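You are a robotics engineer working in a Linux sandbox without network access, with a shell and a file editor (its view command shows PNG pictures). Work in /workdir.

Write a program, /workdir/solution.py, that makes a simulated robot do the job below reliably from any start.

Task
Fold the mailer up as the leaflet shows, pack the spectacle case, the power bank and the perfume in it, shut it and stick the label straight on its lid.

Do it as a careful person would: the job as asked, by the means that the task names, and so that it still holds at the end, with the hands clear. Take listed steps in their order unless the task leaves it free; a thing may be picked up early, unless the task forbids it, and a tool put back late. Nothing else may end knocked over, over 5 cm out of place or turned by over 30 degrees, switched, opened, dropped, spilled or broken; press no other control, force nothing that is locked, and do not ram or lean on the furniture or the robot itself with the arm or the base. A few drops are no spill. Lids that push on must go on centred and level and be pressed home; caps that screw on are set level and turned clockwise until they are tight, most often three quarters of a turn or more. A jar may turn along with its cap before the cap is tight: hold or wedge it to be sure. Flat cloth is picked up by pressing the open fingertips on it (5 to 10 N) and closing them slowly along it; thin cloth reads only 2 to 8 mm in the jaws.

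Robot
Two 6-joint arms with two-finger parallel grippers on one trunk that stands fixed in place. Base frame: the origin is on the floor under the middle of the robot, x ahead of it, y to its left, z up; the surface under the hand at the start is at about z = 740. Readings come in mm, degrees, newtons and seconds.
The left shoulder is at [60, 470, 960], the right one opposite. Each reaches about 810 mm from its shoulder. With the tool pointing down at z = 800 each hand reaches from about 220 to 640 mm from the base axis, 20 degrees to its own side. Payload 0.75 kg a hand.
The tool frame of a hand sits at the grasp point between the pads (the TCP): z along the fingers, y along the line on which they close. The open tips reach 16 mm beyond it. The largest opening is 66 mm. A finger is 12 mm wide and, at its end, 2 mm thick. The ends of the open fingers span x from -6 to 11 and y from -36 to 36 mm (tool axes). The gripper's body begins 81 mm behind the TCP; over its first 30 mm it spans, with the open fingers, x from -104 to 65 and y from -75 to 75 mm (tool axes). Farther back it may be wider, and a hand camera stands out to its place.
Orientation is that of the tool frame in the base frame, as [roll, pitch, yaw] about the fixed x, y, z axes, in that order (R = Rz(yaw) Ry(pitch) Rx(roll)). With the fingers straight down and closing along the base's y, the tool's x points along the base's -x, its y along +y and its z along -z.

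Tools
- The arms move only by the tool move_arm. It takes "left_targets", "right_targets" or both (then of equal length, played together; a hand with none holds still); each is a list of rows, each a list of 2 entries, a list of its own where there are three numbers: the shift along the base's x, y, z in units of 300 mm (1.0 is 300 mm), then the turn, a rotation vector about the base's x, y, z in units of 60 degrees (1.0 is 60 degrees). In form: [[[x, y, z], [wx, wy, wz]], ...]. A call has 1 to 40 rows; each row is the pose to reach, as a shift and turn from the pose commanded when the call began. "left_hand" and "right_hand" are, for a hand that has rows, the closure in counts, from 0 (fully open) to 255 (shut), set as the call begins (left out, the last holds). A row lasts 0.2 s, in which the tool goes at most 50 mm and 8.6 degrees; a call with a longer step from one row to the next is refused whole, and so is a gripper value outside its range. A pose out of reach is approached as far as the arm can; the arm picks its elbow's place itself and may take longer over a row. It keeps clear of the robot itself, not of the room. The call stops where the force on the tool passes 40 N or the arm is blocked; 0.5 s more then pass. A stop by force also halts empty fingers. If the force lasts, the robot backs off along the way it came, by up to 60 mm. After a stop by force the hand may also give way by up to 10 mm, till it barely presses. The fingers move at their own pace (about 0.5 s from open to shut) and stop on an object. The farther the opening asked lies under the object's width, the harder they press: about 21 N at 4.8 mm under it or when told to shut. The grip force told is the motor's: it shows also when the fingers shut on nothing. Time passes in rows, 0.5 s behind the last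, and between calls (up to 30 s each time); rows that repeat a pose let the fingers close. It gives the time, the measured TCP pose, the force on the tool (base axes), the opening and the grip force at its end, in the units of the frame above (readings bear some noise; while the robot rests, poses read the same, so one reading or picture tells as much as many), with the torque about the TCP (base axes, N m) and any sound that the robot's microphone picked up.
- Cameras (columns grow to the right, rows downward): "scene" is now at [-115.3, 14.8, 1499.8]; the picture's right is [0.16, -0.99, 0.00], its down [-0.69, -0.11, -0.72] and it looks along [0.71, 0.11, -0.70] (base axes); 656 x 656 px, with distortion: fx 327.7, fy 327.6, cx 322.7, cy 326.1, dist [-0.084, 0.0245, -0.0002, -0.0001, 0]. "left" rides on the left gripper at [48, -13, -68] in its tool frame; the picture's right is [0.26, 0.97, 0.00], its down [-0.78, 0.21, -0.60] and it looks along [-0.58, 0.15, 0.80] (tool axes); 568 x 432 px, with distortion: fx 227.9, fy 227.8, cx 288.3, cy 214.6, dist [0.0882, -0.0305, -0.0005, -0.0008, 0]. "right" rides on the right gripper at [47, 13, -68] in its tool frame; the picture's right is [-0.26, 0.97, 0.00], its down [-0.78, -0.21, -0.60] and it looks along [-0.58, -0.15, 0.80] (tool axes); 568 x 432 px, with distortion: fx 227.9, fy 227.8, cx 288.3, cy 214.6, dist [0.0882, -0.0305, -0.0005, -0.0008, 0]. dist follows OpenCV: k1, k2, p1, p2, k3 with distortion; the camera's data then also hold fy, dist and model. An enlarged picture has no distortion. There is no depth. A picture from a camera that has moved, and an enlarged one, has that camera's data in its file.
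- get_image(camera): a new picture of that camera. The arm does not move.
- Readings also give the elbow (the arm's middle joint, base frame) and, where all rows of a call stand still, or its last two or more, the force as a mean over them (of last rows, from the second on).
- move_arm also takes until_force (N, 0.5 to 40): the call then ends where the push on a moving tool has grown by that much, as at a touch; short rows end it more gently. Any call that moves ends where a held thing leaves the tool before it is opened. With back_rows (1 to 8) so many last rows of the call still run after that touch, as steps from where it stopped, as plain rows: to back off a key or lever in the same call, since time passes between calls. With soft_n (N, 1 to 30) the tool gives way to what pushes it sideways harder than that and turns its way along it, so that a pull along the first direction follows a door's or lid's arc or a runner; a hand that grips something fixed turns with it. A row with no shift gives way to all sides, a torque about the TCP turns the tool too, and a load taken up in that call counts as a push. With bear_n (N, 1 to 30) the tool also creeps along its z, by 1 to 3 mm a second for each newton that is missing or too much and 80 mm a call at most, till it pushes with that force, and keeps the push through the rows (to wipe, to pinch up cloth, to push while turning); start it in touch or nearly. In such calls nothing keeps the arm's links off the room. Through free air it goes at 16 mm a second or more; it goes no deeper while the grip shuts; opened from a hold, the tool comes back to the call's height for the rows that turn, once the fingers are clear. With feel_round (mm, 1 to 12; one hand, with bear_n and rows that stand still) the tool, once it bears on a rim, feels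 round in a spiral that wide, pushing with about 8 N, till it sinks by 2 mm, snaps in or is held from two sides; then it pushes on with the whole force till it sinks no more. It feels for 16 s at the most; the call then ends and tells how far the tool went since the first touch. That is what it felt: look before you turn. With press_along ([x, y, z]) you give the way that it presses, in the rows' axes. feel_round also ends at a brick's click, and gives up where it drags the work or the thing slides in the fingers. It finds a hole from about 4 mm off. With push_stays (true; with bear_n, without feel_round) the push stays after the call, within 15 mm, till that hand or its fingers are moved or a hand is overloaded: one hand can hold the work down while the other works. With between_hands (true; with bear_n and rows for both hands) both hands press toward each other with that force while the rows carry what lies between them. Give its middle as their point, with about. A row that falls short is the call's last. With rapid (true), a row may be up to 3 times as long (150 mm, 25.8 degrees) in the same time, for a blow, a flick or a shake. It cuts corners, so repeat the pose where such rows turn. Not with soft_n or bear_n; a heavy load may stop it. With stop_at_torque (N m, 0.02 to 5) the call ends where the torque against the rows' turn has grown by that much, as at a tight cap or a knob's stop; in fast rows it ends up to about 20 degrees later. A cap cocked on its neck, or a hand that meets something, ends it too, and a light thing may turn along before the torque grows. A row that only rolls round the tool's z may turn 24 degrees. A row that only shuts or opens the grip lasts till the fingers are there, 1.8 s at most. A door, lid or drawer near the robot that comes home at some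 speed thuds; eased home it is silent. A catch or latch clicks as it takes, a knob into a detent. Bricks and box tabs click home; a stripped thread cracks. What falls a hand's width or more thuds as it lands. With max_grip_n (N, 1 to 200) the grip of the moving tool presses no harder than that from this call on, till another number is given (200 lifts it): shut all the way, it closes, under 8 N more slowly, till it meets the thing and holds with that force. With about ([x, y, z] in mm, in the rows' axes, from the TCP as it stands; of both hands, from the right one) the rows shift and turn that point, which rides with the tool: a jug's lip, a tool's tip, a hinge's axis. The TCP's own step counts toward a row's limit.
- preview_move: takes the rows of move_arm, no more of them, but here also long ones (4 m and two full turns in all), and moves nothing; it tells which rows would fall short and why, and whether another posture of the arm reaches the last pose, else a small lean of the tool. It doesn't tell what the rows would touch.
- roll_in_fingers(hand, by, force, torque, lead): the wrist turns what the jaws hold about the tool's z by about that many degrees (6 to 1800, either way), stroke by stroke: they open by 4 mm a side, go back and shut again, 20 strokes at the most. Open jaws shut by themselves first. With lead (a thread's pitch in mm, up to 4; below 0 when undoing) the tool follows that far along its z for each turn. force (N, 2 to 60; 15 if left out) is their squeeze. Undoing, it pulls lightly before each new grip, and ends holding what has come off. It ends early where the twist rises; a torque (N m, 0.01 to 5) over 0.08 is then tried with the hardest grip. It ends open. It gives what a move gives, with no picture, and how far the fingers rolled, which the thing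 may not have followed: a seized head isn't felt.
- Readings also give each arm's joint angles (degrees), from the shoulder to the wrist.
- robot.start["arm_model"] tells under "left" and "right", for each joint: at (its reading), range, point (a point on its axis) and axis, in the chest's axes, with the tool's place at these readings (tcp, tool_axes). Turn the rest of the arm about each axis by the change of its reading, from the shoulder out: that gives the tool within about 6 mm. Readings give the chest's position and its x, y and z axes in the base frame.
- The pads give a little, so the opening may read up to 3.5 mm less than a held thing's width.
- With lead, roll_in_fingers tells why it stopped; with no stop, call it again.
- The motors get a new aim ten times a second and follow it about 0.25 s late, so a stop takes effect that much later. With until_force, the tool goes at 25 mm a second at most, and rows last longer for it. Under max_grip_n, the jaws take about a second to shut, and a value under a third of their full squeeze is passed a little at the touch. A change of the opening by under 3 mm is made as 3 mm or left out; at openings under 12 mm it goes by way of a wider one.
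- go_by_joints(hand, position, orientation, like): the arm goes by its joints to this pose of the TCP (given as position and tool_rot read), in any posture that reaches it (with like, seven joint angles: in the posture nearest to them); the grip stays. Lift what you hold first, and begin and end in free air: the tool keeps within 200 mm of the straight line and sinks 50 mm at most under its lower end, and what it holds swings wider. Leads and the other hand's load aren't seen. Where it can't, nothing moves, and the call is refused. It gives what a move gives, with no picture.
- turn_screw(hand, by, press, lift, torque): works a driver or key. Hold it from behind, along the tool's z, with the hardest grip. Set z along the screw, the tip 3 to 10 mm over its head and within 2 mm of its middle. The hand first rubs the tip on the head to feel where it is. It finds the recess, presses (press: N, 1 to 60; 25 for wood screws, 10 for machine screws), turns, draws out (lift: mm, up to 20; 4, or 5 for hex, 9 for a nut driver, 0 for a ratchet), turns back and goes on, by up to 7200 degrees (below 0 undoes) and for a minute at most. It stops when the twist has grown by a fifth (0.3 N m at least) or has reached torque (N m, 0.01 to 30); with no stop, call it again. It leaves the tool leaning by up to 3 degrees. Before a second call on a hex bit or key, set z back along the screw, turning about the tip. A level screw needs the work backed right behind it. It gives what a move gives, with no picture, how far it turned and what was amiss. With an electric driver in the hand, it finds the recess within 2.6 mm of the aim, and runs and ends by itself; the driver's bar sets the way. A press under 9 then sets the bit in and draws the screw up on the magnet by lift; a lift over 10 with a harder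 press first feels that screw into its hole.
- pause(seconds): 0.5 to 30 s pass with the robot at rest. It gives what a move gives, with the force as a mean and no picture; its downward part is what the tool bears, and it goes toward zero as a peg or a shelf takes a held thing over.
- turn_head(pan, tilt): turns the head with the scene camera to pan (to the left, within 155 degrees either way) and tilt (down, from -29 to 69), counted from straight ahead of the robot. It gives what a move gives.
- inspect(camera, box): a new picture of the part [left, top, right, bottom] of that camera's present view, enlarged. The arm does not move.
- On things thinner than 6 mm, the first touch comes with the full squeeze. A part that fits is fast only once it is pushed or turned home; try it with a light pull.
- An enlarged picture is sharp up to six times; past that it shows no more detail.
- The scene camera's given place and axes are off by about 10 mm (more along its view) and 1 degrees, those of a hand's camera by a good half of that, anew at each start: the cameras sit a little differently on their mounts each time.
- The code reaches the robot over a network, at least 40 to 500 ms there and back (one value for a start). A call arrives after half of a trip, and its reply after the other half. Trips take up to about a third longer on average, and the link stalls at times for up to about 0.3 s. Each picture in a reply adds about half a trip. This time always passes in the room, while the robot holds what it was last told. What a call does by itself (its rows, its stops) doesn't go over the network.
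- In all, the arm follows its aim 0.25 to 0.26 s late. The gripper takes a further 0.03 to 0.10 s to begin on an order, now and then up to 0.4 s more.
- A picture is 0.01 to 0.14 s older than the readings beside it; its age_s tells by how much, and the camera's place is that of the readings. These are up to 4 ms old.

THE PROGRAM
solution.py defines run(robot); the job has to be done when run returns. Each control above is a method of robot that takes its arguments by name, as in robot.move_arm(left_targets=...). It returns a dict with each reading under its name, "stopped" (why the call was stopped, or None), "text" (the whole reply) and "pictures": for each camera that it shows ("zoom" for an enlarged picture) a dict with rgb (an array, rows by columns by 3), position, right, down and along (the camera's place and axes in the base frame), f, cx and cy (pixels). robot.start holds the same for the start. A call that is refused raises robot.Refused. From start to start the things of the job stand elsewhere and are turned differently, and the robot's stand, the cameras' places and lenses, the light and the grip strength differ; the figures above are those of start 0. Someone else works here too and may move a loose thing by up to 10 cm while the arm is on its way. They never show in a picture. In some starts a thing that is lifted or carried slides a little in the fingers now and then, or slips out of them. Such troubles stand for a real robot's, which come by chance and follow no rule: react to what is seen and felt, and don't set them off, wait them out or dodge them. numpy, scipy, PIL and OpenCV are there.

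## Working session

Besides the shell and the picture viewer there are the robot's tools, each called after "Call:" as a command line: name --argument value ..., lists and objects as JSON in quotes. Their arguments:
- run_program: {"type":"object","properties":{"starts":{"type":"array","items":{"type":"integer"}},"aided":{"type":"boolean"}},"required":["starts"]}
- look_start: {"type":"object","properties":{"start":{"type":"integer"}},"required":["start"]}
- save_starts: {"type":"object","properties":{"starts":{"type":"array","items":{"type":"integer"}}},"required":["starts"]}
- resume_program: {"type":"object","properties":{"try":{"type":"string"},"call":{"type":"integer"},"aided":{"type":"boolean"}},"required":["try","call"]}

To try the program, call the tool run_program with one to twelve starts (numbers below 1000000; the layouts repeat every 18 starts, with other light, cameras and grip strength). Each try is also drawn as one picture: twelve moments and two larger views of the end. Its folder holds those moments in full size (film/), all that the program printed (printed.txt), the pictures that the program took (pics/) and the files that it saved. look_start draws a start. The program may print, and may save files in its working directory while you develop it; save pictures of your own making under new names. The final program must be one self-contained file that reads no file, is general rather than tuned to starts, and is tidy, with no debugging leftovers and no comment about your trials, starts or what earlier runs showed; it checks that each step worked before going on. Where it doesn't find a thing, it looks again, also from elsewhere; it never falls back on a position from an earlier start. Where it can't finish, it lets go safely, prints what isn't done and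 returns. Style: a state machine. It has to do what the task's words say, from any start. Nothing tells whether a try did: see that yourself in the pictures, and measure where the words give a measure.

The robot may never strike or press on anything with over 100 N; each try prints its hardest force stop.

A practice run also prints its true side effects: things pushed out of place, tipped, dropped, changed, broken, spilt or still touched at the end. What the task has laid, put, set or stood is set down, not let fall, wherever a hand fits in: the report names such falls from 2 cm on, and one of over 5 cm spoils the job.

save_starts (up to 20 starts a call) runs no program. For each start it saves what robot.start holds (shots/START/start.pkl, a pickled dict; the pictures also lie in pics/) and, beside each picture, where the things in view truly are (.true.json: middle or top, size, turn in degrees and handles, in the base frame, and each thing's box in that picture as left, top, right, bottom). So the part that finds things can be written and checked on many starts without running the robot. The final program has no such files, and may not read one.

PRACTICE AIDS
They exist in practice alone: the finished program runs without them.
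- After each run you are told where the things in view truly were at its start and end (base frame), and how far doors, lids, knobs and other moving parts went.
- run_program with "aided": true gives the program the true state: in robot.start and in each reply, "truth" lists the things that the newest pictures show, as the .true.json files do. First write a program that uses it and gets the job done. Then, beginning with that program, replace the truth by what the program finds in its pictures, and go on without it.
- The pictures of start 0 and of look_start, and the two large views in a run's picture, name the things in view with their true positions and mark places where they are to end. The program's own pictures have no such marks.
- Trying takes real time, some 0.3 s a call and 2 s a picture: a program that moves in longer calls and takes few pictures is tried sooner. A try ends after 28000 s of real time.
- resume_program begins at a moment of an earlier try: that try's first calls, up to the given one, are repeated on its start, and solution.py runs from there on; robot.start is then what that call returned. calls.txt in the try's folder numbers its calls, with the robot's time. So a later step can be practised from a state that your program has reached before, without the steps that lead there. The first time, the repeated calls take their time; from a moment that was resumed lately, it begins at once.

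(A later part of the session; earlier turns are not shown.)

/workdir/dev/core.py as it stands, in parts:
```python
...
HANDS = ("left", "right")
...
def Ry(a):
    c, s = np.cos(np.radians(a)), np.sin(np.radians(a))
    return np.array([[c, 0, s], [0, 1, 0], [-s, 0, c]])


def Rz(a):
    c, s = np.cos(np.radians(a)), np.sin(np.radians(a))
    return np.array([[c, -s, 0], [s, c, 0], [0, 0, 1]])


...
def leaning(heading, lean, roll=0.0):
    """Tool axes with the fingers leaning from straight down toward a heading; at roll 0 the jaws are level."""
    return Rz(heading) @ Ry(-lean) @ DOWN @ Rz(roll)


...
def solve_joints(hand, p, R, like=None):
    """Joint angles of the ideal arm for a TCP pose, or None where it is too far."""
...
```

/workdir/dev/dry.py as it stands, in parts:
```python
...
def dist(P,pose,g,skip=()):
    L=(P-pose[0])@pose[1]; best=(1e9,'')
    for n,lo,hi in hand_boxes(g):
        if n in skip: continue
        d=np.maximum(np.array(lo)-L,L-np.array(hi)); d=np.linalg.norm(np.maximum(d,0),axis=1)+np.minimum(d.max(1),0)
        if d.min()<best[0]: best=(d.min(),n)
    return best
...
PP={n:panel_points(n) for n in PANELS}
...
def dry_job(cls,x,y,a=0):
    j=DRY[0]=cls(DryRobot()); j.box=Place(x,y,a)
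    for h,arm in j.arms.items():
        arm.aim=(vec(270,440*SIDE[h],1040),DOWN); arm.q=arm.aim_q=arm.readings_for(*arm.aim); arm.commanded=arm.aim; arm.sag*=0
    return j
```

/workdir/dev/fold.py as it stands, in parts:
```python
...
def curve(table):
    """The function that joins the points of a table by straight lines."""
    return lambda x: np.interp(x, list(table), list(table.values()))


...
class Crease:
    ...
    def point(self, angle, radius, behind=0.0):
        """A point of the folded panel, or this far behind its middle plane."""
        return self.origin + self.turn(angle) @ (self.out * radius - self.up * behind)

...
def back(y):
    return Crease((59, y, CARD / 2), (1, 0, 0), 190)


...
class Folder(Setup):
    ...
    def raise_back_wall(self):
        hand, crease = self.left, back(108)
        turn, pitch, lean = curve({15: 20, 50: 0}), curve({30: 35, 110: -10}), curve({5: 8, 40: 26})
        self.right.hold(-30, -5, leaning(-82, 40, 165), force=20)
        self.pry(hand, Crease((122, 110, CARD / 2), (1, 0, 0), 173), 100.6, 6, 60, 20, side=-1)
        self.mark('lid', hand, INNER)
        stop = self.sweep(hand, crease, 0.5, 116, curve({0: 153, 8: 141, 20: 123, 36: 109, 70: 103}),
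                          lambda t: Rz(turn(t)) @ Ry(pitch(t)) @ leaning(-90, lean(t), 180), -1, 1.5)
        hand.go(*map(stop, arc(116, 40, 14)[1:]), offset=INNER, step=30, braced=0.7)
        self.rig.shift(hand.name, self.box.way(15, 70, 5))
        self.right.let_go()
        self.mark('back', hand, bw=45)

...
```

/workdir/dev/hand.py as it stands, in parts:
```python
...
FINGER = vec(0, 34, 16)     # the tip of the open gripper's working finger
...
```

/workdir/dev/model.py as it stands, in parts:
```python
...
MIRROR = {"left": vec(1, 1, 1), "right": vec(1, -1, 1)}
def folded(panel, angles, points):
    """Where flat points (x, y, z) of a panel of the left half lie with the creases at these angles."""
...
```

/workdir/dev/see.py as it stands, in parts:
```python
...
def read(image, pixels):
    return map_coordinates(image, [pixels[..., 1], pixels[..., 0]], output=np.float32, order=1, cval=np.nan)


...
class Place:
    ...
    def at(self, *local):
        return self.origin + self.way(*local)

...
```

```bash
cd /workdir/dev; cat see.py job0.py; cat dbg.py dev_st.py e25.py b.sh s.sh o.sh
```

```text
# ---------------------------------------------------------------- pictures

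class View:
    """A picture with the place of its camera as told and as believed."""

    def __init__(self, picture):
        self.rgb = picture["rgb"]
        self.focal = vec(picture["f"], picture.get("fy", picture["f"]))
        self.centre = vec(picture["cx"], picture["cy"])
        self.dist = np.array(picture.get("dist", np.zeros(5)), float)
        self.told = np.array(picture["position"], float), np.column_stack([picture[k] for k in ("right", "down", "along")])
        self.pose = self.told
        smooth = cv2.GaussianBlur(self.rgb.astype(np.float32), (0, 0), 0.8)
        self.light = smooth.mean(-1)
        self.brown = (smooth[..., 0] - smooth[..., 2]) / (smooth[..., 0] + smooth[..., 2] + 40)

    def project(self, points, pose=None):
        """The pixels of points; those far off the camera's axis come out far off the picture."""
        p, R = pose or self.pose
        local = (np.asarray(points, float) - p) @ R
        depth = np.maximum(local[..., 2], 0.05 * np.linalg.norm(local, axis=-1))
        x, y = local[..., 0] / depth, local[..., 1] / depth
        r2, d = np.minimum(x * x + y * y, 3.2), self.dist
        k = 1 + d[0] * r2 + d[1] * r2 * r2
        bent = np.stack([x * k + 2 * d[2] * x * y + d[3] * (r2 + 2 * x * x),
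                         y * k + d[2] * (r2 + 2 * y * y) + 2 * d[3] * x * y], -1)
        return self.centre + self.focal * bent

    def on_level(self, pixels, z):
        """Where the rays of pixels meet a height."""
        K = np.array([[self.focal[0], 0, self.centre[0]], [0, self.focal[1], self.centre[1]], [0, 0, 1]])
        flat = cv2.undistortPoints(np.asarray(pixels, float).reshape(-1, 1, 2), K, self.dist)[:, 0]
        rays = np.column_stack([flat, np.ones(len(flat))]) @ self.pose[1].T
        return self.pose[0] + rays * ((z - self.pose[0][2]) / rays[:, 2:])

    def sample(self, image, points):
        """The values of an image at the pixels of points, NaN outside it."""
        u = self.project(points)
        if image.ndim == 3:
            return np.stack([read(image[..., k], u) for k in range(3)], -1)
        return read(image, u)


def read(image, pixels):
    return map_coordinates(image, [pixels[..., 1], pixels[..., 0]], output=np.float32, order=1, cval=np.nan)


def moved(pose, by):
    """A pose shifted and turned along the base's axes."""
    return pose[0] + by[:3], rot(by[3:]) @ pose[1]


def level_grid(low, high, z, step):
    """Points on a level: rows go along x, columns along y."""
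    x, y = np.meshgrid(np.arange(low[0], high[0], step), np.arange(low[1], high[1], step), indexing="ij")
    return np.stack([x, y, np.full(x.shape, float(z))], -1)


def edge_frames(view, points, along, outward, pose=None):
    """The pixels of points on edges, and the way across each edge in the picture."""
    u = view.project(points, pose)
    t = view.project(points + 0.5 * along, pose) - u
    n = np.column_stack([-t[:, 1], t[:, 0]]) / (np.linalg.norm(t, axis=1, keepdims=True) + 1e-9)
    return u, n * np.sign(((view.project(points + 0.5 * outward, pose) - u) * n).sum(1, keepdims=True) + 1e-12)


def card_edges(view, u, n, reach):
    """Seeks, across each edge, the step from brown card to a pale ground. Gives the pixels and which were found."""
    steps = np.arange(-reach - 6, reach + 6.01, 0.5)
    line = u[:, None] + n[:, None] * steps[None, :, None]
    brown, light = read(view.brown, line), read(view.light, line)
    drop = np.nan_to_num(np.where((light[:, 24:] > 55) & (light[:, :-24] > 45), brown[:, 10:-14] - brown[:, 14:-10], 0))
    steps, rows = steps[12:-12], np.arange(len(u))
    k = np.argmax(drop * (1 - 0.3 * np.abs(steps) / reach), 1)
    before, best, after = (drop[rows, np.clip(k + i, 0, len(steps) - 1)] for i in (-1, 0, 1))
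    fine = steps[k] + 0.25 * np.clip((before - after) / (before + after - 2 * best - 1e-9), -1, 1)
    return u + n * fine[:, None], best > 0.035


def fit_outline(view, edges, camera_for, spread, reaches):
    """Finds the values at which edges lie on card edges in a picture; camera_for turns values into a camera pose.

    Gives the values, the root of their information matrix and the number of edge points that agree."""
    points = edges[0]
    values = np.zeros(len(spread))
    for reach in reaches:
        u, n = edge_frames(view, *edges, camera_for(values))
        found, ok = card_edges(view, u, n, reach)

        def misses(v):
            return np.r_[((view.project(points[ok], camera_for(v)) - found[ok]) * n[ok]).sum(1), 0.5 * v / spread]

        fit = least_squares(misses, values, loss="soft_l1" if reach > 10 else "cauchy", f_scale=max(0.5, reach / 6),
                            max_nfev=12)
        values = fit.x
    information = fit.jac.T @ fit.jac / 0.25
    return values, information, int((np.abs(fit.fun[:-len(spread)]) < 0.8).sum())


# ---------------------------------------------------------------- the flat blank

CARD = 2.8
BLANK = [[(-121.5, 12), (-121.5, 94), (-119.6, 96), (-118, 124), (-104, 148), (-66.5, 148), (-62.3, 144)],
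         [(-60.3, 150), (-60.3, 160)], [(-56, 162), (-53, 226), (-44, 226)], [(-18, 226), (18, 226)],
         [(44, 226), (53, 226), (56, 162)], [(62.3, 144), (66.5, 148), (104, 148), (118, 124), (119.6, 98)],
         [(128, 99), (130.5, 104), (137, 112.7), (147, 122.4), (161, 132), (174.5, 140), (211.5, 140), (231, 87.5)],
         [(240, 82), (274, 82), (281, 80.5), (288, 76), (293, 69), (295, 61), (295, 0)]]
SLOTS = [line for x in (-43.5, 18.5) for line in ([(x, 88.3), (x + 25, 88.3)], [(x + 25, 93), (x, 93)])]


def edges_of(lines, z, step=6.0):
    """Points along lines and their mirror images, with the way along and the way out (to the left of a line)."""
    points, along, outward = [], [], []
    for line in lines:
        for a, b in zip(np.array(line, float), np.array(line[1:], float)):
            count, d = max(1, int(np.linalg.norm(b - a) / step)), unit(b - a)
            for t in (np.arange(count) + 0.5) / count:
                for s in (1, -1):
                    points.append([*((a + t * (b - a)) * [1, s]), z])
                    along.append([d[0], s * d[1], 0])
                    outward.append([-d[1], s * d[0], 0])
    return np.array(points), np.array(along), np.array(outward)


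class Place:
    """Where a thing stands on the table: its origin and its turn."""

    def __init__(self, x, y, angle, z=TABLE):
        self.origin, self.angle, self.R = vec(x, y, z), angle, Rz(angle)

    def at(self, *local):
        return self.origin + self.way(*local)

    def way(self, *local):
        return np.asarray(local if len(local) == 3 else local[0], float) @ self.R.T

    def local(self, points):
        return (points - self.origin) @ self.R

    def edges(self, edges):
        return self.at(edges[0]), self.way(edges[1]), self.way(edges[2])

    def changed(self, by):
        return Place(self.origin[0] + by[0], self.origin[1] + by[1], self.angle + by[2], self.origin[2])

    def camera_seeing(self, other, pose):
        """The camera pose from which this place looks as the other does from the given pose."""
        return self.at(other.local(pose[0])), self.R @ other.R.T @ pose[1]


def find_blank(view):
    """The rough place of the flat blank in a wide picture and how well its shape agrees (up to 1)."""
    step, half = 6.0, 52
    grid = level_grid((-150, -700), (1050, 800), TABLE, step)
    brown, light = view.sample(view.brown, grid), view.sample(view.light, grid)
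    seen = np.nan_to_num(light) > 80
    pale = np.percentile(brown[seen], 25)
    card = np.where(seen, np.where((brown > pale + 0.09) & (brown < pale + 0.3), 1, -1), 0).astype(np.float32)
    side = np.array([point for line in BLANK for point in line])
    shape = np.vstack([side, side[::-1] * [1, -1]])
    best = 0.0, None
    for angle in range(-180, 180, 3):
        mask = np.zeros((2 * half + 1,) * 2, np.uint8)
        cv2.fillPoly(mask, [np.round((shape @ Rz(angle)[:2, :2].T)[:, ::-1] / step + half).astype(np.int32)], 1)
        pattern = 2.0 * mask - cv2.dilate(mask, np.ones((9, 9), np.uint8))
        score = cv2.matchTemplate(card, pattern.astype(np.float32), cv2.TM_CCORR) / np.abs(pattern).sum()
        row, column = np.unravel_index(np.argmax(score), score.shape)
        if score[row, column] > best[0]:
            best = score[row, column], Place(*grid[row + half, column + half, :2], angle)
    return best[1], best[0]


# ---------------------------------------------------------------- calibration

FLAT_EDGES = edges_of(BLANK + SLOTS, CARD)
ARM_SPREAD = vec(3, 3, 3, 3, 3, 3, 6, 6, 6, 0.6, 0.6, 6, 6, 6, 0.6, 0.6, 0.6)
POSE_SPREAD = vec(15, 15, 15, 4, 4, 4)
POSE_FLOOR = vec(0.6, 0.6, 0.6, 0.15, 0.15, 0.15)


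def hand_camera(arm, q, mount, errors=None):
    """The true pose of a hand's camera, from the joint readings and its told place on the tool."""
    e = arm.errors if errors is None else errors
    p, R = arm.pose(q, e)
    return p + R @ (mount[0] + e[11:14]), R @ rot(e[14:17]) @ mount[1]


class Sighting:
    """The pose of a hand's camera as measured against the flat blank."""

    def __init__(self, view, blank, reaches):
        by, information, self.count = fit_outline(view, blank.edges(FLAT_EDGES), lambda v: moved(view.pose, v),
                                                  POSE_SPREAD, reaches)
        self.view, self.blank, self.pose = view, blank, moved(view.pose, by)
        self.weights = np.linalg.cholesky(np.linalg.inv(np.linalg.inv(information) + np.diag(POSE_FLOOR ** 2))).T

    def miss(self, arm, errors, blank):
        p, R = self.blank.camera_seeing(blank, hand_camera(arm, self.view.q, self.view.mount, errors))
        return self.weights @ np.r_[p - self.pose[0], np.degrees(cv2.Rodrigues(R @ self.pose[1].T)[0][:, 0])]


def adjust_arms(arms, sightings, blank, rough):
    """Sets the arms' errors so that all sightings agree. Gives the blank's place and each sighting's miss."""
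    def parts(v):
        return {"left": v[:17], "right": v[17:34]}, rough.changed(v[34:])

    def misses(v):
        errors, place = parts(v)
        return np.concatenate([s.miss(arms[s.view.hand], errors[s.view.hand], place) for s in sightings]
                              + [v / np.r_[ARM_SPREAD, ARM_SPREAD, 15, 15, 2]])

    start = np.r_[arms["left"].errors, arms["right"].errors, (blank.origin - rough.origin)[:2], blank.angle - rough.angle]
    fit = least_squares(misses, start, loss="soft_l1", f_scale=2.0, max_nfev=10)
    errors, place = parts(fit.x)
    for hand in HANDS:
        arms[hand].errors = errors[hand]
    return place, np.sqrt((fit.fun[:-37].reshape(-1, 6) ** 2).mean(1))


# ---------------------------------------------------------------- the job

# Where each hand looks at the blank from: fingertip x, y, z by the blank's axes; heading, lean and roll of the left hand.
STATIONS = ((70, 90, 170, -60, 10, -90), (40, 120, 130, -90, 40, -90), (-40, 40, 110, -40, 45, -50),
            (130, 60, 120, -130, 40, -130), (20, 20, 100, -90, 25, -150), (-30, 180, 110, -60, 20, -40),
            (150, 10, 110, -70, 35, -80), (0, 200, 100, -100, 45, -110), (-60, 0, 120, -20, 30, -110),
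            (60, 100, 80, -80, 5, -30))


class Setup:
    """Finds the blank and learns from it where the hands and the cameras truly are."""

    def __init__(self, robot):
        self.robot, self.rig = robot, Rig(robot)
        self.arms = self.rig.arms
        self.box = None

    def park(self, *hands):
        self.rig.move({hand: self.rig.by_joints(hand, (vec(270, 440 * SIDE[hand], 1040), DOWN)) for hand in hands},
                      )

    def survey(self):
        for hand in HANDS:
            self.rig.jump(hand, self.arms[hand].pose())
        self.park(*HANDS)
        for pan, tilt in ((5, 56), (25, 50), (-20, 50)):
            self.rig.take(self.robot.turn_head(pan=pan, tilt=tilt))
            self.box, score = find_blank(self.rig.look("scene"))
            if score > 0.5:
                return
        raise Trouble("the flat mailer is not in sight")

    def calibrate(self):
        rig, rough, sightings = self.rig, self.box, []
        for hand in HANDS:
            s, arm, own = SIDE[hand], self.arms[hand], []
            for x, y, z, heading, lean, roll in STATIONS:
                pose = pose_at(self.box.at(x, s * y, z), leaning(s * heading, lean, s * roll))
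                if arm.room(*pose) < 8:
                    continue
                rig.go(hand, *rig.by_joints(hand, pose))
                arm.learn_sag()
                view = rig.look(hand)
                if own:
                    sighting = Sighting(view, self.box, (30, 20, 12, 6, 3, 2) if len(own) < 3 else (12, 6, 3, 2))
                else:
                    sighting = Sighting(view, find_blank(view)[0] or self.box, (45, 30, 20, 12, 6, 3, 2))
                if sighting.count < 40:
                    continue
                own.append(sighting)
                self.box, misses = adjust_arms(self.arms, sightings + own, self.box, rough)
                arm.aim = arm.pose(arm.aim_q)
            if len(own) < 5:
                raise Trouble(f"the {hand} hand's camera does not see the mailer well")
            sightings += own
            self.park(hand)
        say('cal', misses, self.box.origin, self.box.angle, true_mailer())
        for arm in self.arms.values():
            arm.aim = arm.pose(arm.aim_q)
        view = rig.look("scene", self.box.at(90, 0, 0), 290)
        seen = find_blank(view)[0] or self.box
        pose = self.box.camera_seeing(seen, view.pose)
        view.pose = pose
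        by = fit_outline(view, self.box.edges(FLAT_EDGES), lambda v: moved(pose, v), vec(30, 30, 30, 2, 2, 2), (20, 10, 5, 2))[0]
        pose = moved(pose, by)
        rig.scene_error = np.r_[pose[0] - view.told[0], rotvec(pose[1] @ view.told[1].T)]
        rig.scene.pose = moved(rig.scene.told, rig.scene_error)


# ---- development only
import pickle, base64, zlib, time
np.set_printoptions(precision=1,suppress=True,linewidth=200)
_out=open('out.txt','w'); LOG=[]; TRUTH={}; CALLS=[0]; NOW=[0]; JOB=[None]; RESUME=None
def say(*a): print(*[round(float(x),1) if isinstance(x,(float,np.floating)) else x for x in a],file=_out,flush=True)
def note(r):
    NOW[0]=r.get('t',NOW[0])
    for x in (r.get('truth') or []): TRUTH[x['name']]=dict(x,t=NOW[0])
class Spy:
    def __init__(s,robot): s._r=robot; s.start=robot.start; s.Refused=robot.Refused
    def __getattr__(s,name):
        f=getattr(s._r,name)
        def g(**k):
            CALLS[0]+=1
            r=f(**k); note(r)
            if r.get('stopped') and 'as much as was asked' not in r['stopped']: say('   STOP',CALLS[0],r['stopped'][:160])
            if name=='move_arm':
                for line in r['text'].split('\n'):
                    if any(w in line for w in ('sound','click','short','thud','left the tool','itself')): say('   TEXT',CALLS[0],line[:200])
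            return r
        return g
_look=Rig.look
def _logged(rig,camera,at=None,half=None,name=None):
    v=_look(rig,camera,at,half); j=JOB[0]
    LOG.append(dict(name=name or getattr(j,'state',''),cam=camera,call=CALLS[0],pic=dict(rgb=v.rgb,f=v.focal[0],fy=v.focal[1],cx=v.centre[0],cy=v.centre[1],dist=v.dist,position=v.pose[0],right=v.pose[1][:,0],down=v.pose[1][:,1],along=v.pose[1][:,2]),
       told=v.told,mount=getattr(v,'mount',None),truth=dict(TRUTH),now=NOW[0],q={h:a.q for h,a in rig.arms.items()},pose={h:a.pose() for h,a in rig.arms.items()},gap={h:a.gap for h,a in rig.arms.items()},errors={h:a.errors.copy() for h,a in rig.arms.items()},
       box=None if j is None or j.box is None else (*j.box.origin[:2],j.box.angle)))
    return v
Rig.look=_logged
def snap(name,X=0,Y=0,Z=40,half=190):
    j=JOB[0]; return j.rig.look('scene',j.box.at(X,Y,Z),half,name=str(name))
def save(): pickle.dump(LOG,open('log.pkl','wb'))
def angles(only=None):
    ab=lambda n:''.join(w[0] for w in n.split()[1:])+('' if n!='mailer lid' else 'id')
    return ' '.join(f"{ab(n)}={t['now']:.0f}{'' if t['t']==NOW[0] else '?'}" for n,t in sorted(TRUTH.items()) if 'now' in t and (ab(n) in only.split() if only else abs(t['now'])>0.6))
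def true_mailer():
    m=TRUTH['mailer']; return vec(m['centre'][0],m['centre'][1],m['yaw']+90)
def plain(x):
    if isinstance(x,View): return ('View',dict(x.__dict__,rgb=np.zeros(x.rgb.shape,np.uint8),light=None,brown=None))
    if type(x).__module__==Place.__module__ and hasattr(x,'__dict__'): return (type(x).__name__,{k:plain(v) for k,v in x.__dict__.items() if k not in('robot','reply')})
    if isinstance(x,dict): return {k:plain(v) for k,v in x.items()}
    if isinstance(x,list): return [plain(v) for v in x]
    return x
def unplain(x):
    if isinstance(x,tuple) and len(x)==2 and isinstance(x[0],str) and isinstance(x[1],dict):
        o=object.__new__(globals()[x[0]]); o.__dict__.update({k:unplain(v) for k,v in x[1].items()}); return o
    if isinstance(x,dict): return {k:unplain(v) for k,v in x.items()}
    if isinstance(x,list): return [unplain(v) for v in x]
    return x
def checkpoint(name):
    j=JOB[0]; j.rig.take(j.robot.pause(seconds=0.5))
    d=plain({k:v for k,v in j.__dict__.items() if k not in('robot','arms','left','right','hands')})
    open(f'ck_{name}.txt','w').write(f"{CALLS[0]} "+base64.b64encode(zlib.compress(pickle.dumps((d,TRUTH)))).decode()); say('## checkpoint',name,CALLS[0],NOW[0])
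def restore(j):
    if not RESUME: return False
    n,b=RESUME.split(); CALLS[0]=int(n); d,T=pickle.loads(zlib.decompress(base64.b64decode(b))); TRUTH.update(T); d=unplain(d)
    rig=d.pop('rig')
    for h in HANDS: j.arms[h].__dict__.update(rig.arms[h].__dict__)
    j.rig.__dict__.update({k:v for k,v in rig.__dict__.items() if k!='arms'}); j.__dict__.update(d)
    return True
def guarded(f):
    def run(robot):
        note(robot.start); t=time.time()
        try: f(Spy(robot))
        except Trouble as e: say('TROUBLE',e)
        except Exception:
            import traceback; say(traceback.format_exc()); print('EXC',traceback.format_exc()[-300:])
        save(); say('real',round(time.time()-t),'robot',NOW[0],'calls',CALLS[0])
    return run
def st(tag,h,off=TIP,names=None,at=(20,0,50,230)):
    j=JOB[0]; snap(tag,*at); say(tag,h.name[0],h.where(off),'F',h.mirror*(j.box.R.T@h.arm.force),'g',h.arm.gap,angles(names),true_mailer(),'t',TRUTH['mailer']['tilt'])
def cam(tag,h,off=TIP,box=(150,60,450,290),names=None):
    j=JOB[0]; r=j.robot.inspect(camera=h.name,box=list(box)); LOG.append(dict(name=str(tag),pic=r['pictures']['zoom']))
def true_place():
    T=TRUTH; m=T['mailer']; c=np.array(m['centre'][:2]); a=m['yaw']+90; d=[]
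    for n,(X,Y) in {'mailer left outer wall':(0,98),'mailer right outer wall':(0,-98),'mailer front wall':(-59,0),'mailer back wall':(59,0)}.items():
        if n in T and T[n]['t']==m['t']: p=np.array(T[n]['pivot'][:2])-c; d.append(wrap(np.degrees(np.arctan2(p[1],p[0])-np.arctan2(Y,X))-a))
    return vec(*c,a+np.clip(np.mean(d),-.5,.5) if d else a)
def truth_box(j):
    snap('truth',20,0,40,260); t=true_place()
    if not hasattr(j,'bias'): j.bias=vec(*j.box.origin[:2],j.box.angle)-t
    j.box=Place(*(t+j.bias)); say('box',t+j.bias,angles())
def now(name,default=0): return TRUTH['mailer '+name]['now']
SKIP=set()
def _mark(j,tag,h,off=TIP,**k):
    if tag not in SKIP or k: st(tag,h,off)
    for n,t in TRUTH.items():
        ab=''.join(w[0] for w in n.split()[1:])+('' if n!='mailer lid' else 'id')
        if ab in k and t['t']==NOW[0] and abs(t['now']-k[ab])>28: raise Trouble(f'{n} is {t["now"]}')
Folder.mark=_mark
SKIP={'pried','under','led','down'}
def dry(*a,**k):
    if 'state' in globals(): state(*a,**k)
@guarded
def run(robot):
    j=JOB[0]=Folder(robot); rig=j.rig; L,R=j.hands
    if not restore(j):
        j.stage=0
        if 'state' not in globals(): j.survey(); j.calibrate()
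    def ck(n): j.stage+=1; checkpoint(n)
    if j.stage==0: truth_box(j); j.drag(Place(315,0,20)); truth_box(j); j.raise_back_wall(); dry(back=47); j.clear(); truth_box(j); ck('a')
    if j.stage==1: j.drag(Place(414,10,-2)); truth_box(j); j.raise_front_wall(); dry(front=82); j.clear(); truth_box(j); ck('b')
    if j.stage==2:
        j.take_front_wall(L)
        j.fold_front_ear(R); j.fold_back_ear(R,now('back wall',47))
        j.take_front_wall(R); j.leave_front_wall(L)
        j.fold_front_ear(L); j.fold_back_ear(L,now('back wall',47)); ck('c')
    if j.stage==3:
        j.carry(R,j.wall_grip(),Place(390,-5,-16)); truth_box(j)
        hinge=Crease((59,45,0),(-1,0,0),0); p,Rw=j.wall_grip()
        j.raise_side(L,lambda:R.go((hinge.carry(16,p),hinge.turn(16)@Rw),step=12),lambda:(R.go((p,Rw),step=10),R.go((p,Rw),push=-14*UP)),8)
        dry('left',outer=47,top=51)
        j.leave_front_wall(R); truth_box(j); ck('d')
    if j.stage==4: j.hold_back_wall(R,now('back wall',45)); dry(back=90); ck('e')
    if j.stage==5:
        j.roll_side(L); ck('f')
        L.go(j.roll_grip(),grip=40,rest=3); j.mark('opened',L)
#!/bin/bash
# b.sh exp.py [RUN name startN]
e=$1; shift
CK="$*" /workdir/dev/mk.sh core.py see.py model.py hand.py job0.py fold.py $(cat /workdir/dev/more.txt 2>/dev/null) dbg.py dev_st.py $e
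#!/bin/bash
cd /workdir/dev; ./o.sh; python3 v.py $(ls ../runs | tail -1 | cut -c1-3) "$@"
#!/bin/bash
# show out.txt of newest run(s)
n=$(ls /workdir/runs | tail -1 | cut -c1-3); for d in /workdir/runs/${1:-$n}_*; do echo "# $d"; cat $d/out.txt; done
```

```bash
cd /workdir/dev; cat dry.py d3.py v.py t16.py; ls /workdir /workdir/start0 /workdir/start0/pics
```

```text
# dry-run checker: exec after the solution's code
import sys
np.set_printoptions(precision=0,suppress=True,linewidth=200)
def say(*a): print(*a)
def hand_boxes(g):
    B=[]
    for s in (1,-1):
        for z0 in (16,10,2,-8,-20,-34,-50):
            z1={16:10,10:2,2:-8,-8:-20,-20:-34,-34:-50,-50:-70}[z0]; d=min(66,16-(z0+z1)/2)
            y=sorted([s*(g/2+d*0.12),s*(g/2+2+d*0.39)]); B.append(('finger' if z0<10 else 'tip',(-5-d*0.39,y[0],z1),(5+d*0.39,y[1],z0)))
    return B+[('rail',(-35,-78,-105),(35,78,-70)),('block',(-104,-25,-135),(-35,25,-85)),('cam',(35,-25,-85),(65,25,-60)),('wrist',(-38,-38,-215),(38,38,-105))]
def cloud(pose,g,skip=('tip',)):
    P=[]
    for n,lo,hi in hand_boxes(g):
        if n in skip: continue
        k=2 if n=='finger' else 4
        P.append(np.stack(np.meshgrid(*[np.linspace(a,b,k) for a,b in zip(lo,hi)]),-1).reshape(-1,3))
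    return pose[0]+np.vstack(P)@pose[1].T
def dist(P,pose,g,skip=()):
    L=(P-pose[0])@pose[1]; best=(1e9,'')
    for n,lo,hi in hand_boxes(g):
        if n in skip: continue
        d=np.maximum(np.array(lo)-L,L-np.array(hi)); d=np.linalg.norm(np.maximum(d,0),axis=1)+np.minimum(d.max(1),0)
        if d.min()<best[0]: best=(d.min(),n)
    return best
def panel_points(name):
    poly=np.array(PANELS[name][3],np.float32); lo,hi=poly.min(0),poly.max(0)
    G=np.stack(np.meshgrid(*[np.linspace(a,b,int((b-a)/6)+2) for a,b in zip(lo,hi)]),-1).reshape(-1,2)
    G=np.array([p for p in G if cv2.pointPolygonTest(poly,(float(p[0]),float(p[1])),True)>=-0.1]+list(poly))
    return np.c_[G,np.full(len(G),1.4)]
PP={n:panel_points(n) for n in PANELS}
STATE={'left':{},'right':{}}; DRY=[None]; FRAMES=[]
def state(side=None,**k):
    for h in ([side] if side else HANDS): STATE[h].update({n.replace('_',' '):v for n,v in k.items()})
class DryRobot:
    start=None
    def move_arm(s,**k): s.rows+=len(k.get('left_targets') or k.get('right_targets')); s.calls+=1; return dict(stopped=None,text='')
    def pause(s,**k): return dict(stopped=None,text='')
    rows=0; calls=0
def dry_take(rig,reply):
    return reply
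Rig.take=dry_take
_move=Rig.move; _rows=Rig.rows_for
def dry_rows(rig,paths,*a):
    rows=_rows(rig,paths,*a); rig.last_rows=rows; return rows
Rig.rows_for=dry_rows
def dry_move(rig,paths,**k):
    _move(rig,paths,**k); j=DRY[0]; rows=rig.last_rows
    for h in HANDS: rig.arms[h].q=rig.arms[h].aim_q; rig.arms[h].gap=rig.arms[h].opening; rig.arms[h].force=np.zeros(3)
    f=sys._getframe(1)
    while f.f_code.co_name in('go','shift','grip','both','travel','rise','settle'): f=f.f_back
    for h in paths:
        g=rig.arms[h].opening; Q=np.array([r[h].q for r in rows]); o=OTHER[h]; out={}
        def rec(n,v,w=''):
            if v<out.get(n,(1e9,))[0]: out[n]=(v,w)
        for r in rows[::2]+rows[-1:]:
            P=cloud(r[h].aim,g); Bd=cloud(r[h].aim,g,('tip','finger'))
            rec('table',Bd[:,2].min()-740); rec('platform',np.maximum(P[:,0]-185,P[:,2]-836).min())
            rec('other',dist(P,r[o].aim if o in r else rig.arms[o].aim,rig.arms[o].opening)[0])
            rec('far',640-P[:,0].max())
            rec('items',np.maximum(250-P[:,1],P[:,2]-768).min())
            for side in HANDS:
                for n in PANELS:
                    if n in('base','top'): continue
                    W=j.box.at(folded(n,STATE[side],PP[n])*MIRROR[side])
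                    if W[:,2].max()<746 or np.linalg.norm(W-r[h].aim[0],axis=1).min()>200: continue
                    d,w=dist(W,r[h].aim,g,('tip',)); rec(side[0]+'.'+n,d+(6 if w=='finger' else 0),w)
        warn=' '.join(f"{n}{'/'+w if w else ''}={v-(6 if w=='finger' else 0):.0f}" for n,(v,w) in out.items() if v<(25 if n=='other' else 8))
        room=min((Q-JOINT_RANGE[:,0]).min(),(JOINT_RANGE[:,1]-Q).min())
        if room<12: warn+=f' ROOM={room:.0f}'
        if np.abs(Q[:,4]).min()<13: warn+=f' Q5={np.abs(Q[:,4]).min():.0f}'
        if Q[-1,4]<0: warn+=' FLIPPED'
        if Q[:,2].min()<28: warn+=f' STRETCH={Q[:,2].min():.0f}'
        if warn or VERBOSE: print(f"{f.f_code.co_name}:{f.f_lineno} {h[0]} n={len(rows)}",j.box.local(rig.arms[h].point()),Q[-1],warn)
Rig.move=dry_move
VERBOSE=False
def dry_job(cls,x,y,a=0):
    j=DRY[0]=cls(DryRobot()); j.box=Place(x,y,a)
    for h,arm in j.arms.items():
        arm.aim=(vec(270,440*SIDE[h],1040),DOWN); arm.q=arm.aim_q=arm.readings_for(*arm.aim); arm.commanded=arm.aim; arm.sag*=0
    return j
import sys
exec(''.join(open(f).read() for f in ['core.py','see.py','model.py','hand.py','job0.py','fold.py']+open('more.txt').read().split()+['dry.py']))
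NAMES=dict(bw='back',fw='front',fe='front_ear',be='back_ear',ow='outer',wt='top',iw='inner',lid='lid',lw='wing',tf='tuck')
def mark(s,tag,h,off=None,**k):
    print('--',tag)
    for n,v in k.items():
        if n in NAMES: state(**{NAMES[n]:v})
        else: state(dict(l='left',r='right')[n[0]],**{NAMES[n[1:]]:v})
RESUME=None; JOB=[None]; SKIP=set(); guarded=lambda f:f; restore=truth_box=checkpoint=angles=snap=st=cam=true_mailer=lambda *a,**k:None
now=lambda n,default=0:default
X0=eval(sys.argv[2])
import re
src=re.sub(r'(\w+)\(robot\); rig',r'dry_job(\1,*X0); rig',open(sys.argv[1]).read())
exec(sys.argv[3] if len(sys.argv)>3 and '(' in sys.argv[3] else ''); VERBOSE=sys.argv[-1]=='v'
exec(src); Folder.mark=mark; run(None); print('rows',DRY[0].robot.rows,'calls',DRY[0].robot.calls)
import sys,pickle,glob,numpy as np,cv2
from PIL import Image
sys.path.insert(0,'/workdir/dev')
def load(run):
    d=glob.glob(f'/workdir/runs/{int(run):03d}_*')[0]
    return pickle.load(open(d+'/log.pkl','rb'))
def sheet(ims,cols,w,out,names=None):
    T=[]
    for i,im in enumerate(ims):
        im=cv2.resize(np.ascontiguousarray(im),(w,int(im.shape[0]*w/im.shape[1])),interpolation=cv2.INTER_AREA)
        if names: cv2.putText(im,str(names[i]),(3,14),cv2.FONT_HERSHEY_SIMPLEX,0.5,(255,255,0),1,cv2.LINE_AA)
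        T.append(im)
    rows=[]
    for i in range(0,len(T),cols):
        r=T[i:i+cols]; h=max(t.shape[0] for t in r)
        r=[np.pad(t,((0,h-t.shape[0]),(0,0),(0,0))) for t in r]+[np.zeros((h,w,3),np.uint8)]*(cols-len(r))
        rows.append(np.hstack(r))
    Image.fromarray(np.vstack(rows)).save(out)
if __name__=='__main__':
    L=load(sys.argv[1]); cols=int(sys.argv[2]); w=int(sys.argv[3])
    idx=eval(sys.argv[4]) if len(sys.argv)>4 else range(len(L))
    sheet([L[i]['pic']['rgb'] for i in idx],cols,w,'/workdir/pics/v.png',[f"{i} {L[i]['name']}" for i in idx])
    print(len(L))
exec(''.join(open(f).read() for f in ['core.py','see.py','model.py','hand.py','job0.py','fold.py','dry.py']))
def path(j,h,stops):
    Q=[]
    for p,R,off in stops:
        q=solve_joints(h.name,*h.pose(p,R,off))
        if q is None: return None
        Q.append(q)
    Q=np.array(Q); Q=np.degrees(np.unwrap(np.radians(Q),axis=0))
    return Q
def rep(Q):
    if Q is None: return 'far'.ljust(34)
    return f"q3>{Q[:,2].min():3.0f} q5>{Q[:,4].min():3.0f} q4 {Q[:,3].min():4.0f}{Q[:,3].max():4.0f} q6 {Q[:,5].min():4.0f}{Q[:,5].max():4.0f}"
for x,y in((370,0),(370,60),(420,0)):
  for a in (-40,-25,-10,0):
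    j=dry_job(Folder,x,y,a); L,R=j.hands
    for side,beta in ((1,25),(1,15),(-1,10)):
        T=lambda l,b=beta:Ry(-b)@flank(0).fork(l,side); far=FINGER*[1,-side,1]
        roll=[((-12,yy,z),T(l),far) for yy,z,l in((170,92,36),(135,97,38),(105,101,40),(80,97,42),(62,84,42))]+[((-12,yy,z),T(l),TIP) for yy,z,l in((77,53,25),(79,40,13),(85,29,4),(94,20,0))]
        print(x,y,a,side,beta,rep(path(j,L,roll)))
    for side in(1,-1):
        ear=[(back(93).point(w,38,-38),Ry(-b)@flank(0).fork(0,side),PAD) for w,b in zip((20,40,60,87),(-22,-5,12,28) if side<0 else(-10,10,25,42))]
        print('            ear',side,rep(path(j,R,ear)))
/workdir:
__pycache__
dev
parts.py
pics
runs
shots
solution.py
start0
summ.py

/workdir/start0:
pics

/workdir/start0/pics:
000_left.json
000_left.png
000_right.json
000_right.png
000_scene.json
000_scene.png
```

View /workdir/start0/pics/000_scene.png

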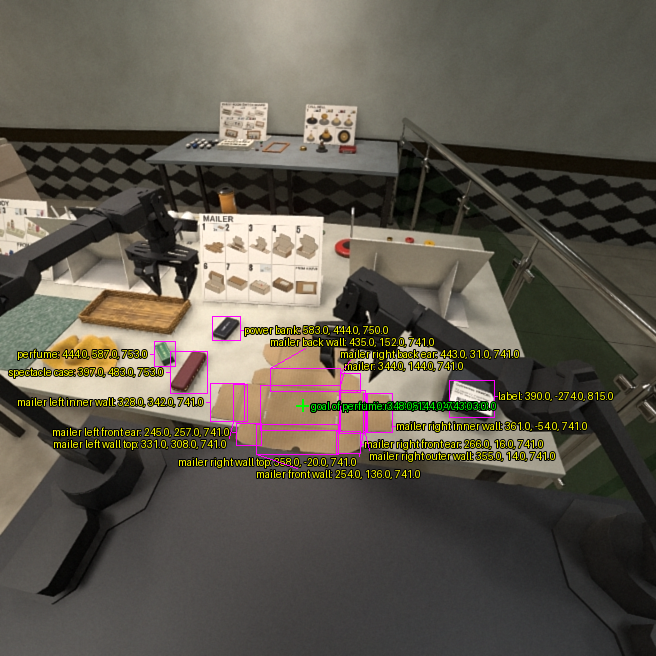

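```bash
cd /workdir/dev; cat > t19.py <<'E'
exec(''.join(open(f).read() for f in ['core.py','see.py','model.py','hand.py','job0.py','fold.py','dry.py']))
rad=curve({0: 153, 8: 141, 20: 123, 36: 109, 70: 103}); cr=back(108)
for ang in (20,30):
  j=dry_job(Folder,315,0,ang); L,R=j.hands
  for name,tool,side in [(f'180 turn{tu} lean{le} p{p}',(lambda t,tu=tu,le=le,p=p:Rz(curve({15:20,50:tu})(t))@Ry(curve({30:35,110:p})(t))@leaning(-90,curve({5:8,40:le})(t),180)),-1) for tu in(0,20,35) for le in (26,40) for p in(-10,10)]+[(f'0 turn{tu} lean{le} p{p}',(lambda t,tu=tu,le=le,p=p:Rz(curve({15:20,50:tu})(t))@Ry(curve({30:35,110:p})(t))@leaning(-90,curve({5:8,40:le})(t),0)),1) for tu in(0,) for le in (26,40,50) for p in(-10,10)]:
    f=FINGER*[1,side,1]; Q=[]; D=[]
    for t in (1,10,20,35,50,70,90,116):
        pose=L.pose(cr.point(t,rad(t),3),tool(t),f); q=solve_joints('left',*pose); Q.append(q)
        d=min(dist(j.box.at(folded(n,{'back':t},PP[n])*MIRROR[s]),pose,66,('tip','finger'))[0] for n in('lid','tuck','wing') for s in HANDS); D.append(d)
    if any(q is None for q in Q): print(ang,name,'far'); continue
    Q=np.array(Q); print(ang,name.ljust(24),'q6',np.degrees(np.unwrap(np.radians(Q[:,5]))),'q5>',Q[:,4].min().round(),'d',np.array(D))
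E
python3 t19.py
```

```text
20 180 turn0 lean26 p-10    q6 [138. 137. 132. 123. 118. 125. 143. 193.] q5> 17.0 d [61. 53. 45. 36. 32. 19.  4.  2.]
20 180 turn0 lean26 p10     q6 [138. 137. 132. 123. 118. 121. 127. 137.] q5> 28.0 d [61. 53. 45. 36. 25.  2.  2. 12.]
20 180 turn0 lean40 p-10    q6 [138. 136. 126. 105.  94.  90.  79. -35.] q5> 8.0 d [61. 55. 49. 36. 31. 28. 25. 25.]
20 180 turn0 lean40 p10     q6 [138. 136. 126. 106.  97.  96.  93.  82.] q5> 19.0 d [61. 55. 49. 35. 30. 25. 25. 29.]
20 180 turn20 lean26 p-10   q6 [138. 137. 134. 127. 131. 152. 191. 229.] q5> 23.0 d [ 61.  53.  49.  37.  30.  13.  -1. -11.]
20 180 turn20 lean26 p10    q6 [138. 137. 134. 127. 128. 137. 152. 179.] q5> 19.0 d [61. 53. 49. 37. 25. 10. -1. 12.]
20 180 turn20 lean40 p-10   q6 [138. 136. 127. 105.  94.  91. -76. -79.] q5> 4.0 d [61. 55. 49. 38. 35. 30. 22.  7.]
20 180 turn20 lean40 p10    q6 [138. 136. 127. 105.  96.  96.  93.  17.] q5> 4.0 d [61. 55. 49. 38. 34. 29. 23. 20.]
20 180 turn35 lean26 p-10   q6 [138. 137. 135. 131. 145. 186. 223. 243.] q5> 21.0 d [ 61.  53.  50.  39.  35.  14.  -4. -11.]
20 180 turn35 lean26 p10    q6 [138. 137. 135. 130. 137. 156. 185. 221.] q5> 19.0 d [61. 53. 50. 38. 34. 15. -3.  1.]
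20 180 turn35 lean40 p-10   q6 [138. 136. 127. 104.  82. -22. -81. -82.] q5> 3.0 d [61. 55. 49. 41. 41. 34. 19. -5.]
20 180 turn35 lean40 p10    q6 [138. 136. 127. 104.  86.  80.  -9. -55.] q5> 3.0 d [61. 55. 49. 41. 39. 30. 19. 14.]
20 0 turn0 lean26 p-10      q6 [-42. -43. -48. -57. -62. -55. -37.  13.] q5> 17.0 d [61. 53. 45. 36. 32. 23.  4.  7.]
20 0 turn0 lean26 p10       q6 [-42. -43. -48. -57. -62. -59. -53. -43.] q5> 28.0 d [61. 53. 45. 36. 31.  2.  7. 31.]
20 0 turn0 lean40 p-10      q6 [ -42.  -44.  -54.  -75.  -86.  -90. -101. -215.] q5> 8.0 d [61. 55. 49. 36. 31. 28. 25. 29.]
20 0 turn0 lean40 p10       q6 [-42. -44. -54. -74. -83. -84. -87. -98.] q5> 19.0 d [61. 55. 49. 35. 30. 25. 30. 36.]
20 0 turn0 lean50 p-10      q6 [ -42.  -46.  -60.  -91. -106. -120. -147. -193.] q5> 24.0 d [61. 57. 49. 37. 33. 30. 30. 31.]
20 0 turn0 lean50 p10       q6 [ -42.  -46.  -60.  -90. -101. -107. -116. -138.] q5> 27.0 d [61. 57. 49. 36. 32. 30. 31. 37.]
30 180 turn0 lean26 p-10    q6 [137. 136. 132. 122. 121. 137. 171. 220.] q5> 21.0 d [61. 53. 45. 36. 32. 19.  4.  2.]
30 180 turn0 lean26 p10     q6 [137. 136. 132. 122. 120. 127. 139. 159.] q5> 21.0 d [61. 53. 45. 36. 25.  2.  2. 12.]
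30 180 turn0 lean40 p-10    q6 [137. 134. 123.  99.  90.  86.  55. -72.] q5> 4.0 d [61. 55. 49. 36. 31. 28. 25. 25.]
30 180 turn0 lean40 p10     q6 [137. 134. 123. 100.  93.  93.  92.  68.] q5> 8.0 d [61. 55. 49. 35. 30. 25. 25. 29.]
30 180 turn20 lean26 p-10   q6 [137. 136. 133. 126. 136. 176. 219. 242.] q5> 20.0 d [ 61.  53.  49.  37.  30.  13.  -1. -11.]
30 180 turn20 lean26 p10    q6 [137. 136. 133. 125. 129. 147. 176. 214.] q5> 19.0 d [61. 53. 49. 37. 25. 10. -1. 12.]
30 180 turn20 lean40 p-10   q6 [137. 134. 124.  96.  80.  34. -76. -81.] q5> 4.0 d [61. 55. 49. 38. 35. 30. 22.  7.]
30 180 turn20 lean40 p10    q6 [137. 134. 124.  96.  84.  80.  33. -51.] q5> 4.0 d [61. 55. 49. 38. 34. 29. 23. 20.]
30 180 turn35 lean26 p-10   q6 [137. 136. 133. 129. 156. 219. 243. 253.] q5> 15.0 d [ 61.  53.  50.  39.  35.  14.  -4. -11.]
30 180 turn35 lean26 p10    q6 [137. 136. 133. 127. 139. 178. 222. 249.] q5> 14.0 d [61. 53. 50. 38. 34. 15. -3.  1.]
30 180 turn35 lean40 p-10   q6 [137. 134. 124.  91.  43. -51. -75. -80.] q5> 12.0 d [61. 55. 49. 41. 41. 34. 19. -5.]
30 180 turn35 lean40 p10    q6 [137. 134. 124.  91.  59.  13. -45. -57.] q5> 9.0 d [61. 55. 49. 41. 39. 30. 19. 14.]
30 0 turn0 lean26 p-10      q6 [-43. -44. -48. -58. -59. -43.  -9.  40.] q5> 21.0 d [61. 53. 45. 36. 32. 23.  4.  7.]
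30 0 turn0 lean26 p10       q6 [-43. -44. -48. -58. -60. -53. -41. -21.] q5> 21.0 d [61. 53. 45. 36. 31.  2.  7. 31.]
30 0 turn0 lean40 p-10      q6 [ -43.  -46.  -57.  -81.  -90.  -94. -125. -252.] q5> 4.0 d [61. 55. 49. 36. 31. 28. 25. 29.]
30 0 turn0 lean40 p10       q6 [ -43.  -46.  -57.  -80.  -87.  -87.  -88. -112.] q5> 8.0 d [61. 55. 49. 35. 30. 25. 30. 36.]
30 0 turn0 lean50 p-10      q6 [ -43.  -48.  -65. -101. -116. -134. -172. -213.] q5> 20.0 d [61. 57. 49. 37. 33. 30. 30. 31.]
30 0 turn0 lean50 p10       q6 [ -43.  -48.  -65. -100. -110. -117. -130. -159.] q5> 23.0 d [61. 57. 49. 36. 32. 30. 31. 37.]
```

```bash
cd /workdir/dev; sed -i 's/curve({30: 35, 110: -10}), curve({5: 8, 40: 26})/curve({30: 35, 110: 10}), curve({5: 8, 40: 37})/' fold.py; python3 d3.py e25.py 331,29,5 2>&1 | tail -70; ./b.sh e25.py
```

```text
pry:857 r n=1 [ 34. -35.   4.] [39. 49. 83. 59. 34. 39.] other=13 r.back ear/block=5
   pry 0.5/7.0 0.5/0.0 0.5/0.0 0.5/0.0 2.5/0.0 5.5/-0.0 10.5/-0.0 15.5/-0.0 21.5/-0.0 27.5/-0.0 33.5/0.0
-- pried
pry:866 l n=6 [-98. -25.  32.] [ 66.  47.  71. -12.  58. -20.] other=13
pry:866 r n=6 [ 34. -35.   4.] [39. 49. 83. 59. 34. 39.] other=13 r.back ear/block=5
-- under
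sweep:880 r n=27 [ 34. -35.   4.] [39. 49. 83. 59. 34. 39.] r.back ear/block=5
-- swept
raise_front_wall:912 r n=7 [ 34. -35.   4.] [39. 49. 83. 59. 34. 39.] r.back ear/block=5
-- released
let_go:656 r n=6 [ 34. -35.  10.] [39. 49. 83. 59. 35. 40.] r.back ear/block=6
pinch:918 l n=3 [-59.  43.  23.] [ 48.  36.  97.  32.  33. 111.] l.front/finger=-4
pinch:919 l n=5 [-59.  43.  23.] [ 48.  36.  97.  32.  33. 111.] l.front/finger=-4
fold_front_ear:940 r n=12 [-69. -67.  30.] [ 50.  34. 101.  30.  30. -63.] r.front ear/finger=-2
-- led
fold_front_ear:942 r n=4 [-55. -64.  30.] [ 48.  35.  98.  30.  32. -63.] r.front/finger=-2 r.front ear/finger=0
-- squeezed
-- ear
fold_back_ear:959 r n=2 [  77. -110.   28.] [37. 40. 89. 18. 28. 22.] r.back ear/finger=1
-- under
fold_back_ear:961 r n=19 [ 67. -28.  40.] [47. 49. 67.  2. 42. 45.] r.back ear/finger=1
-- over
-- ear
pinch:918 r n=3 [-59. -43.  23.] [ 50.  38.  94.  28.  32. 121.] r.front/finger=-4
pinch:919 r n=5 [-59. -43.  23.] [ 50.  38.  94.  28.  32. 121.] r.front/finger=-4
leave_front_wall:929 l n=5 [-59.  43.  23.] [ 48.  36.  97.  32.  33. 111.] l.front/finger=-4
fold_front_ear:940 l n=12 [-69.  67.  30.] [ 46.  32. 104.  34.  32. -73.] l.front ear/finger=-2
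-- led
fold_front_ear:942 l n=4 [-55.  64.  30.] [ 45.  34. 100.  33.  33. -72.] l.front/finger=-2 l.front ear/finger=0
-- squeezed
-- ear
fold_back_ear:959 l n=2 [ 77. 110.  28.] [35. 40. 88. 23. 30. 12.] l.back ear/finger=1
-- under
fold_back_ear:961 l n=19 [67. 28. 40.] [45. 47. 71.  5. 40. 37.] l.back ear/finger=1
-- over
-- ear
carry:970 r n=4 [-59. -43.  23.] [ 50.  38.  94.  28.  32. 121.] r.front/finger=-4
carry:972 r n=2 [-59. -43.  23.] [ 56.  34. 101.  19.  22. 146.] r.front/finger=-4
carry:973 r n=4 [-59. -43.  23.] [ 56.  34. 101.  19.  22. 146.] r.front/finger=-4
<lambda>:21 r n=5 [-48. -43.  55.] [ 48.  34.  95.  38.  41. 131.] r.front/finger=-6
raise_side:981 l n=7 [-10. 212.  23.] [ 20.  38.  98.  46.  51. -28.] items=-6
raise_side:983 l n=5 [-10. 186.  30.] [ 24.  38.  97.  46.  50. -24.] items=-4
-- under
<lambda>:21 r n=4 [-59. -43.  23.] [ 56.  34. 101.  19.  22. 146.] r.front/finger=-4
<lambda>:21 r n=5 [-59. -43.  23.] [ 56.  34. 101.  19.  22. 146.] r.front/finger=-4
-- down
raise_side:989 l n=24 [-13.  30.  85.] [44. 34. 91. 44. 40. -5.] other=18
raise_side:989 r n=24 [-59. -43.  23.] [ 56.  34. 101.  19.  22. 146.] other=18 r.front/finger=-4
-- curled
raise_side:991 r n=10 [-59. -43.  23.] [ 56.  34. 101.  19.  22. 146.] r.front/finger=-4
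-- side
leave_front_wall:929 r n=5 [-59. -43.  23.] [ 56.  34. 101.  19.  22. 146.] r.front/finger=-4
-- pinched
-- upright
roll_side:1018 l n=13 [-5. 87. 62.] [ 35.  33. 105.  76.  35. -52.] l.outer/finger=1 l.inner/finger=-5
-- r60
roll_side:1023 l n=3 [-12.  77.  54.] [ 44.  31. 103.  37.  22.  -7.] l.inner/finger=-6
-- roll
roll_side:1023 l n=2 [-12.  79.  40.] [49. 33. 99.  3. 25. 28.] l.lid/block=6 l.inner/finger=-9 l.wing/block=4
-- roll
roll_side:1023 l n=2 [-12.  84.  29.] [ 52.  36.  94. -15.  33.  47.] l.lid/block=6 l.inner/rail=-9 l.wing/block=5
-- roll
roll_side:1023 l n=1 [-12.  91.  22.] [ 54.  39.  91. -23.  39.  55.] other=24 l.lid/block=6 l.inner/rail=-10 l.wing/block=6
roll_side:1023 r n=1 [ 30. -95.  27.] [ 60.  39.  93. -39.  48. -77.] other=24
-- roll
roll_side:1026 l n=4 [-12.  94.  20.] [ 53.  37.  94. -20.  35.  51.] l.lid/block=6 l.front ear/finger=2 l.inner/rail=-14 l.wing/block=6
-- squeezed
run:27 l n=5 [-12.  94.  20.] [ 53.  37.  94. -20.  35.  51.] l.lid/block=6 l.outer/finger=1 l.inner/rail=-14 l.wing/block=6
-- opened
rows 845 calls 121
```

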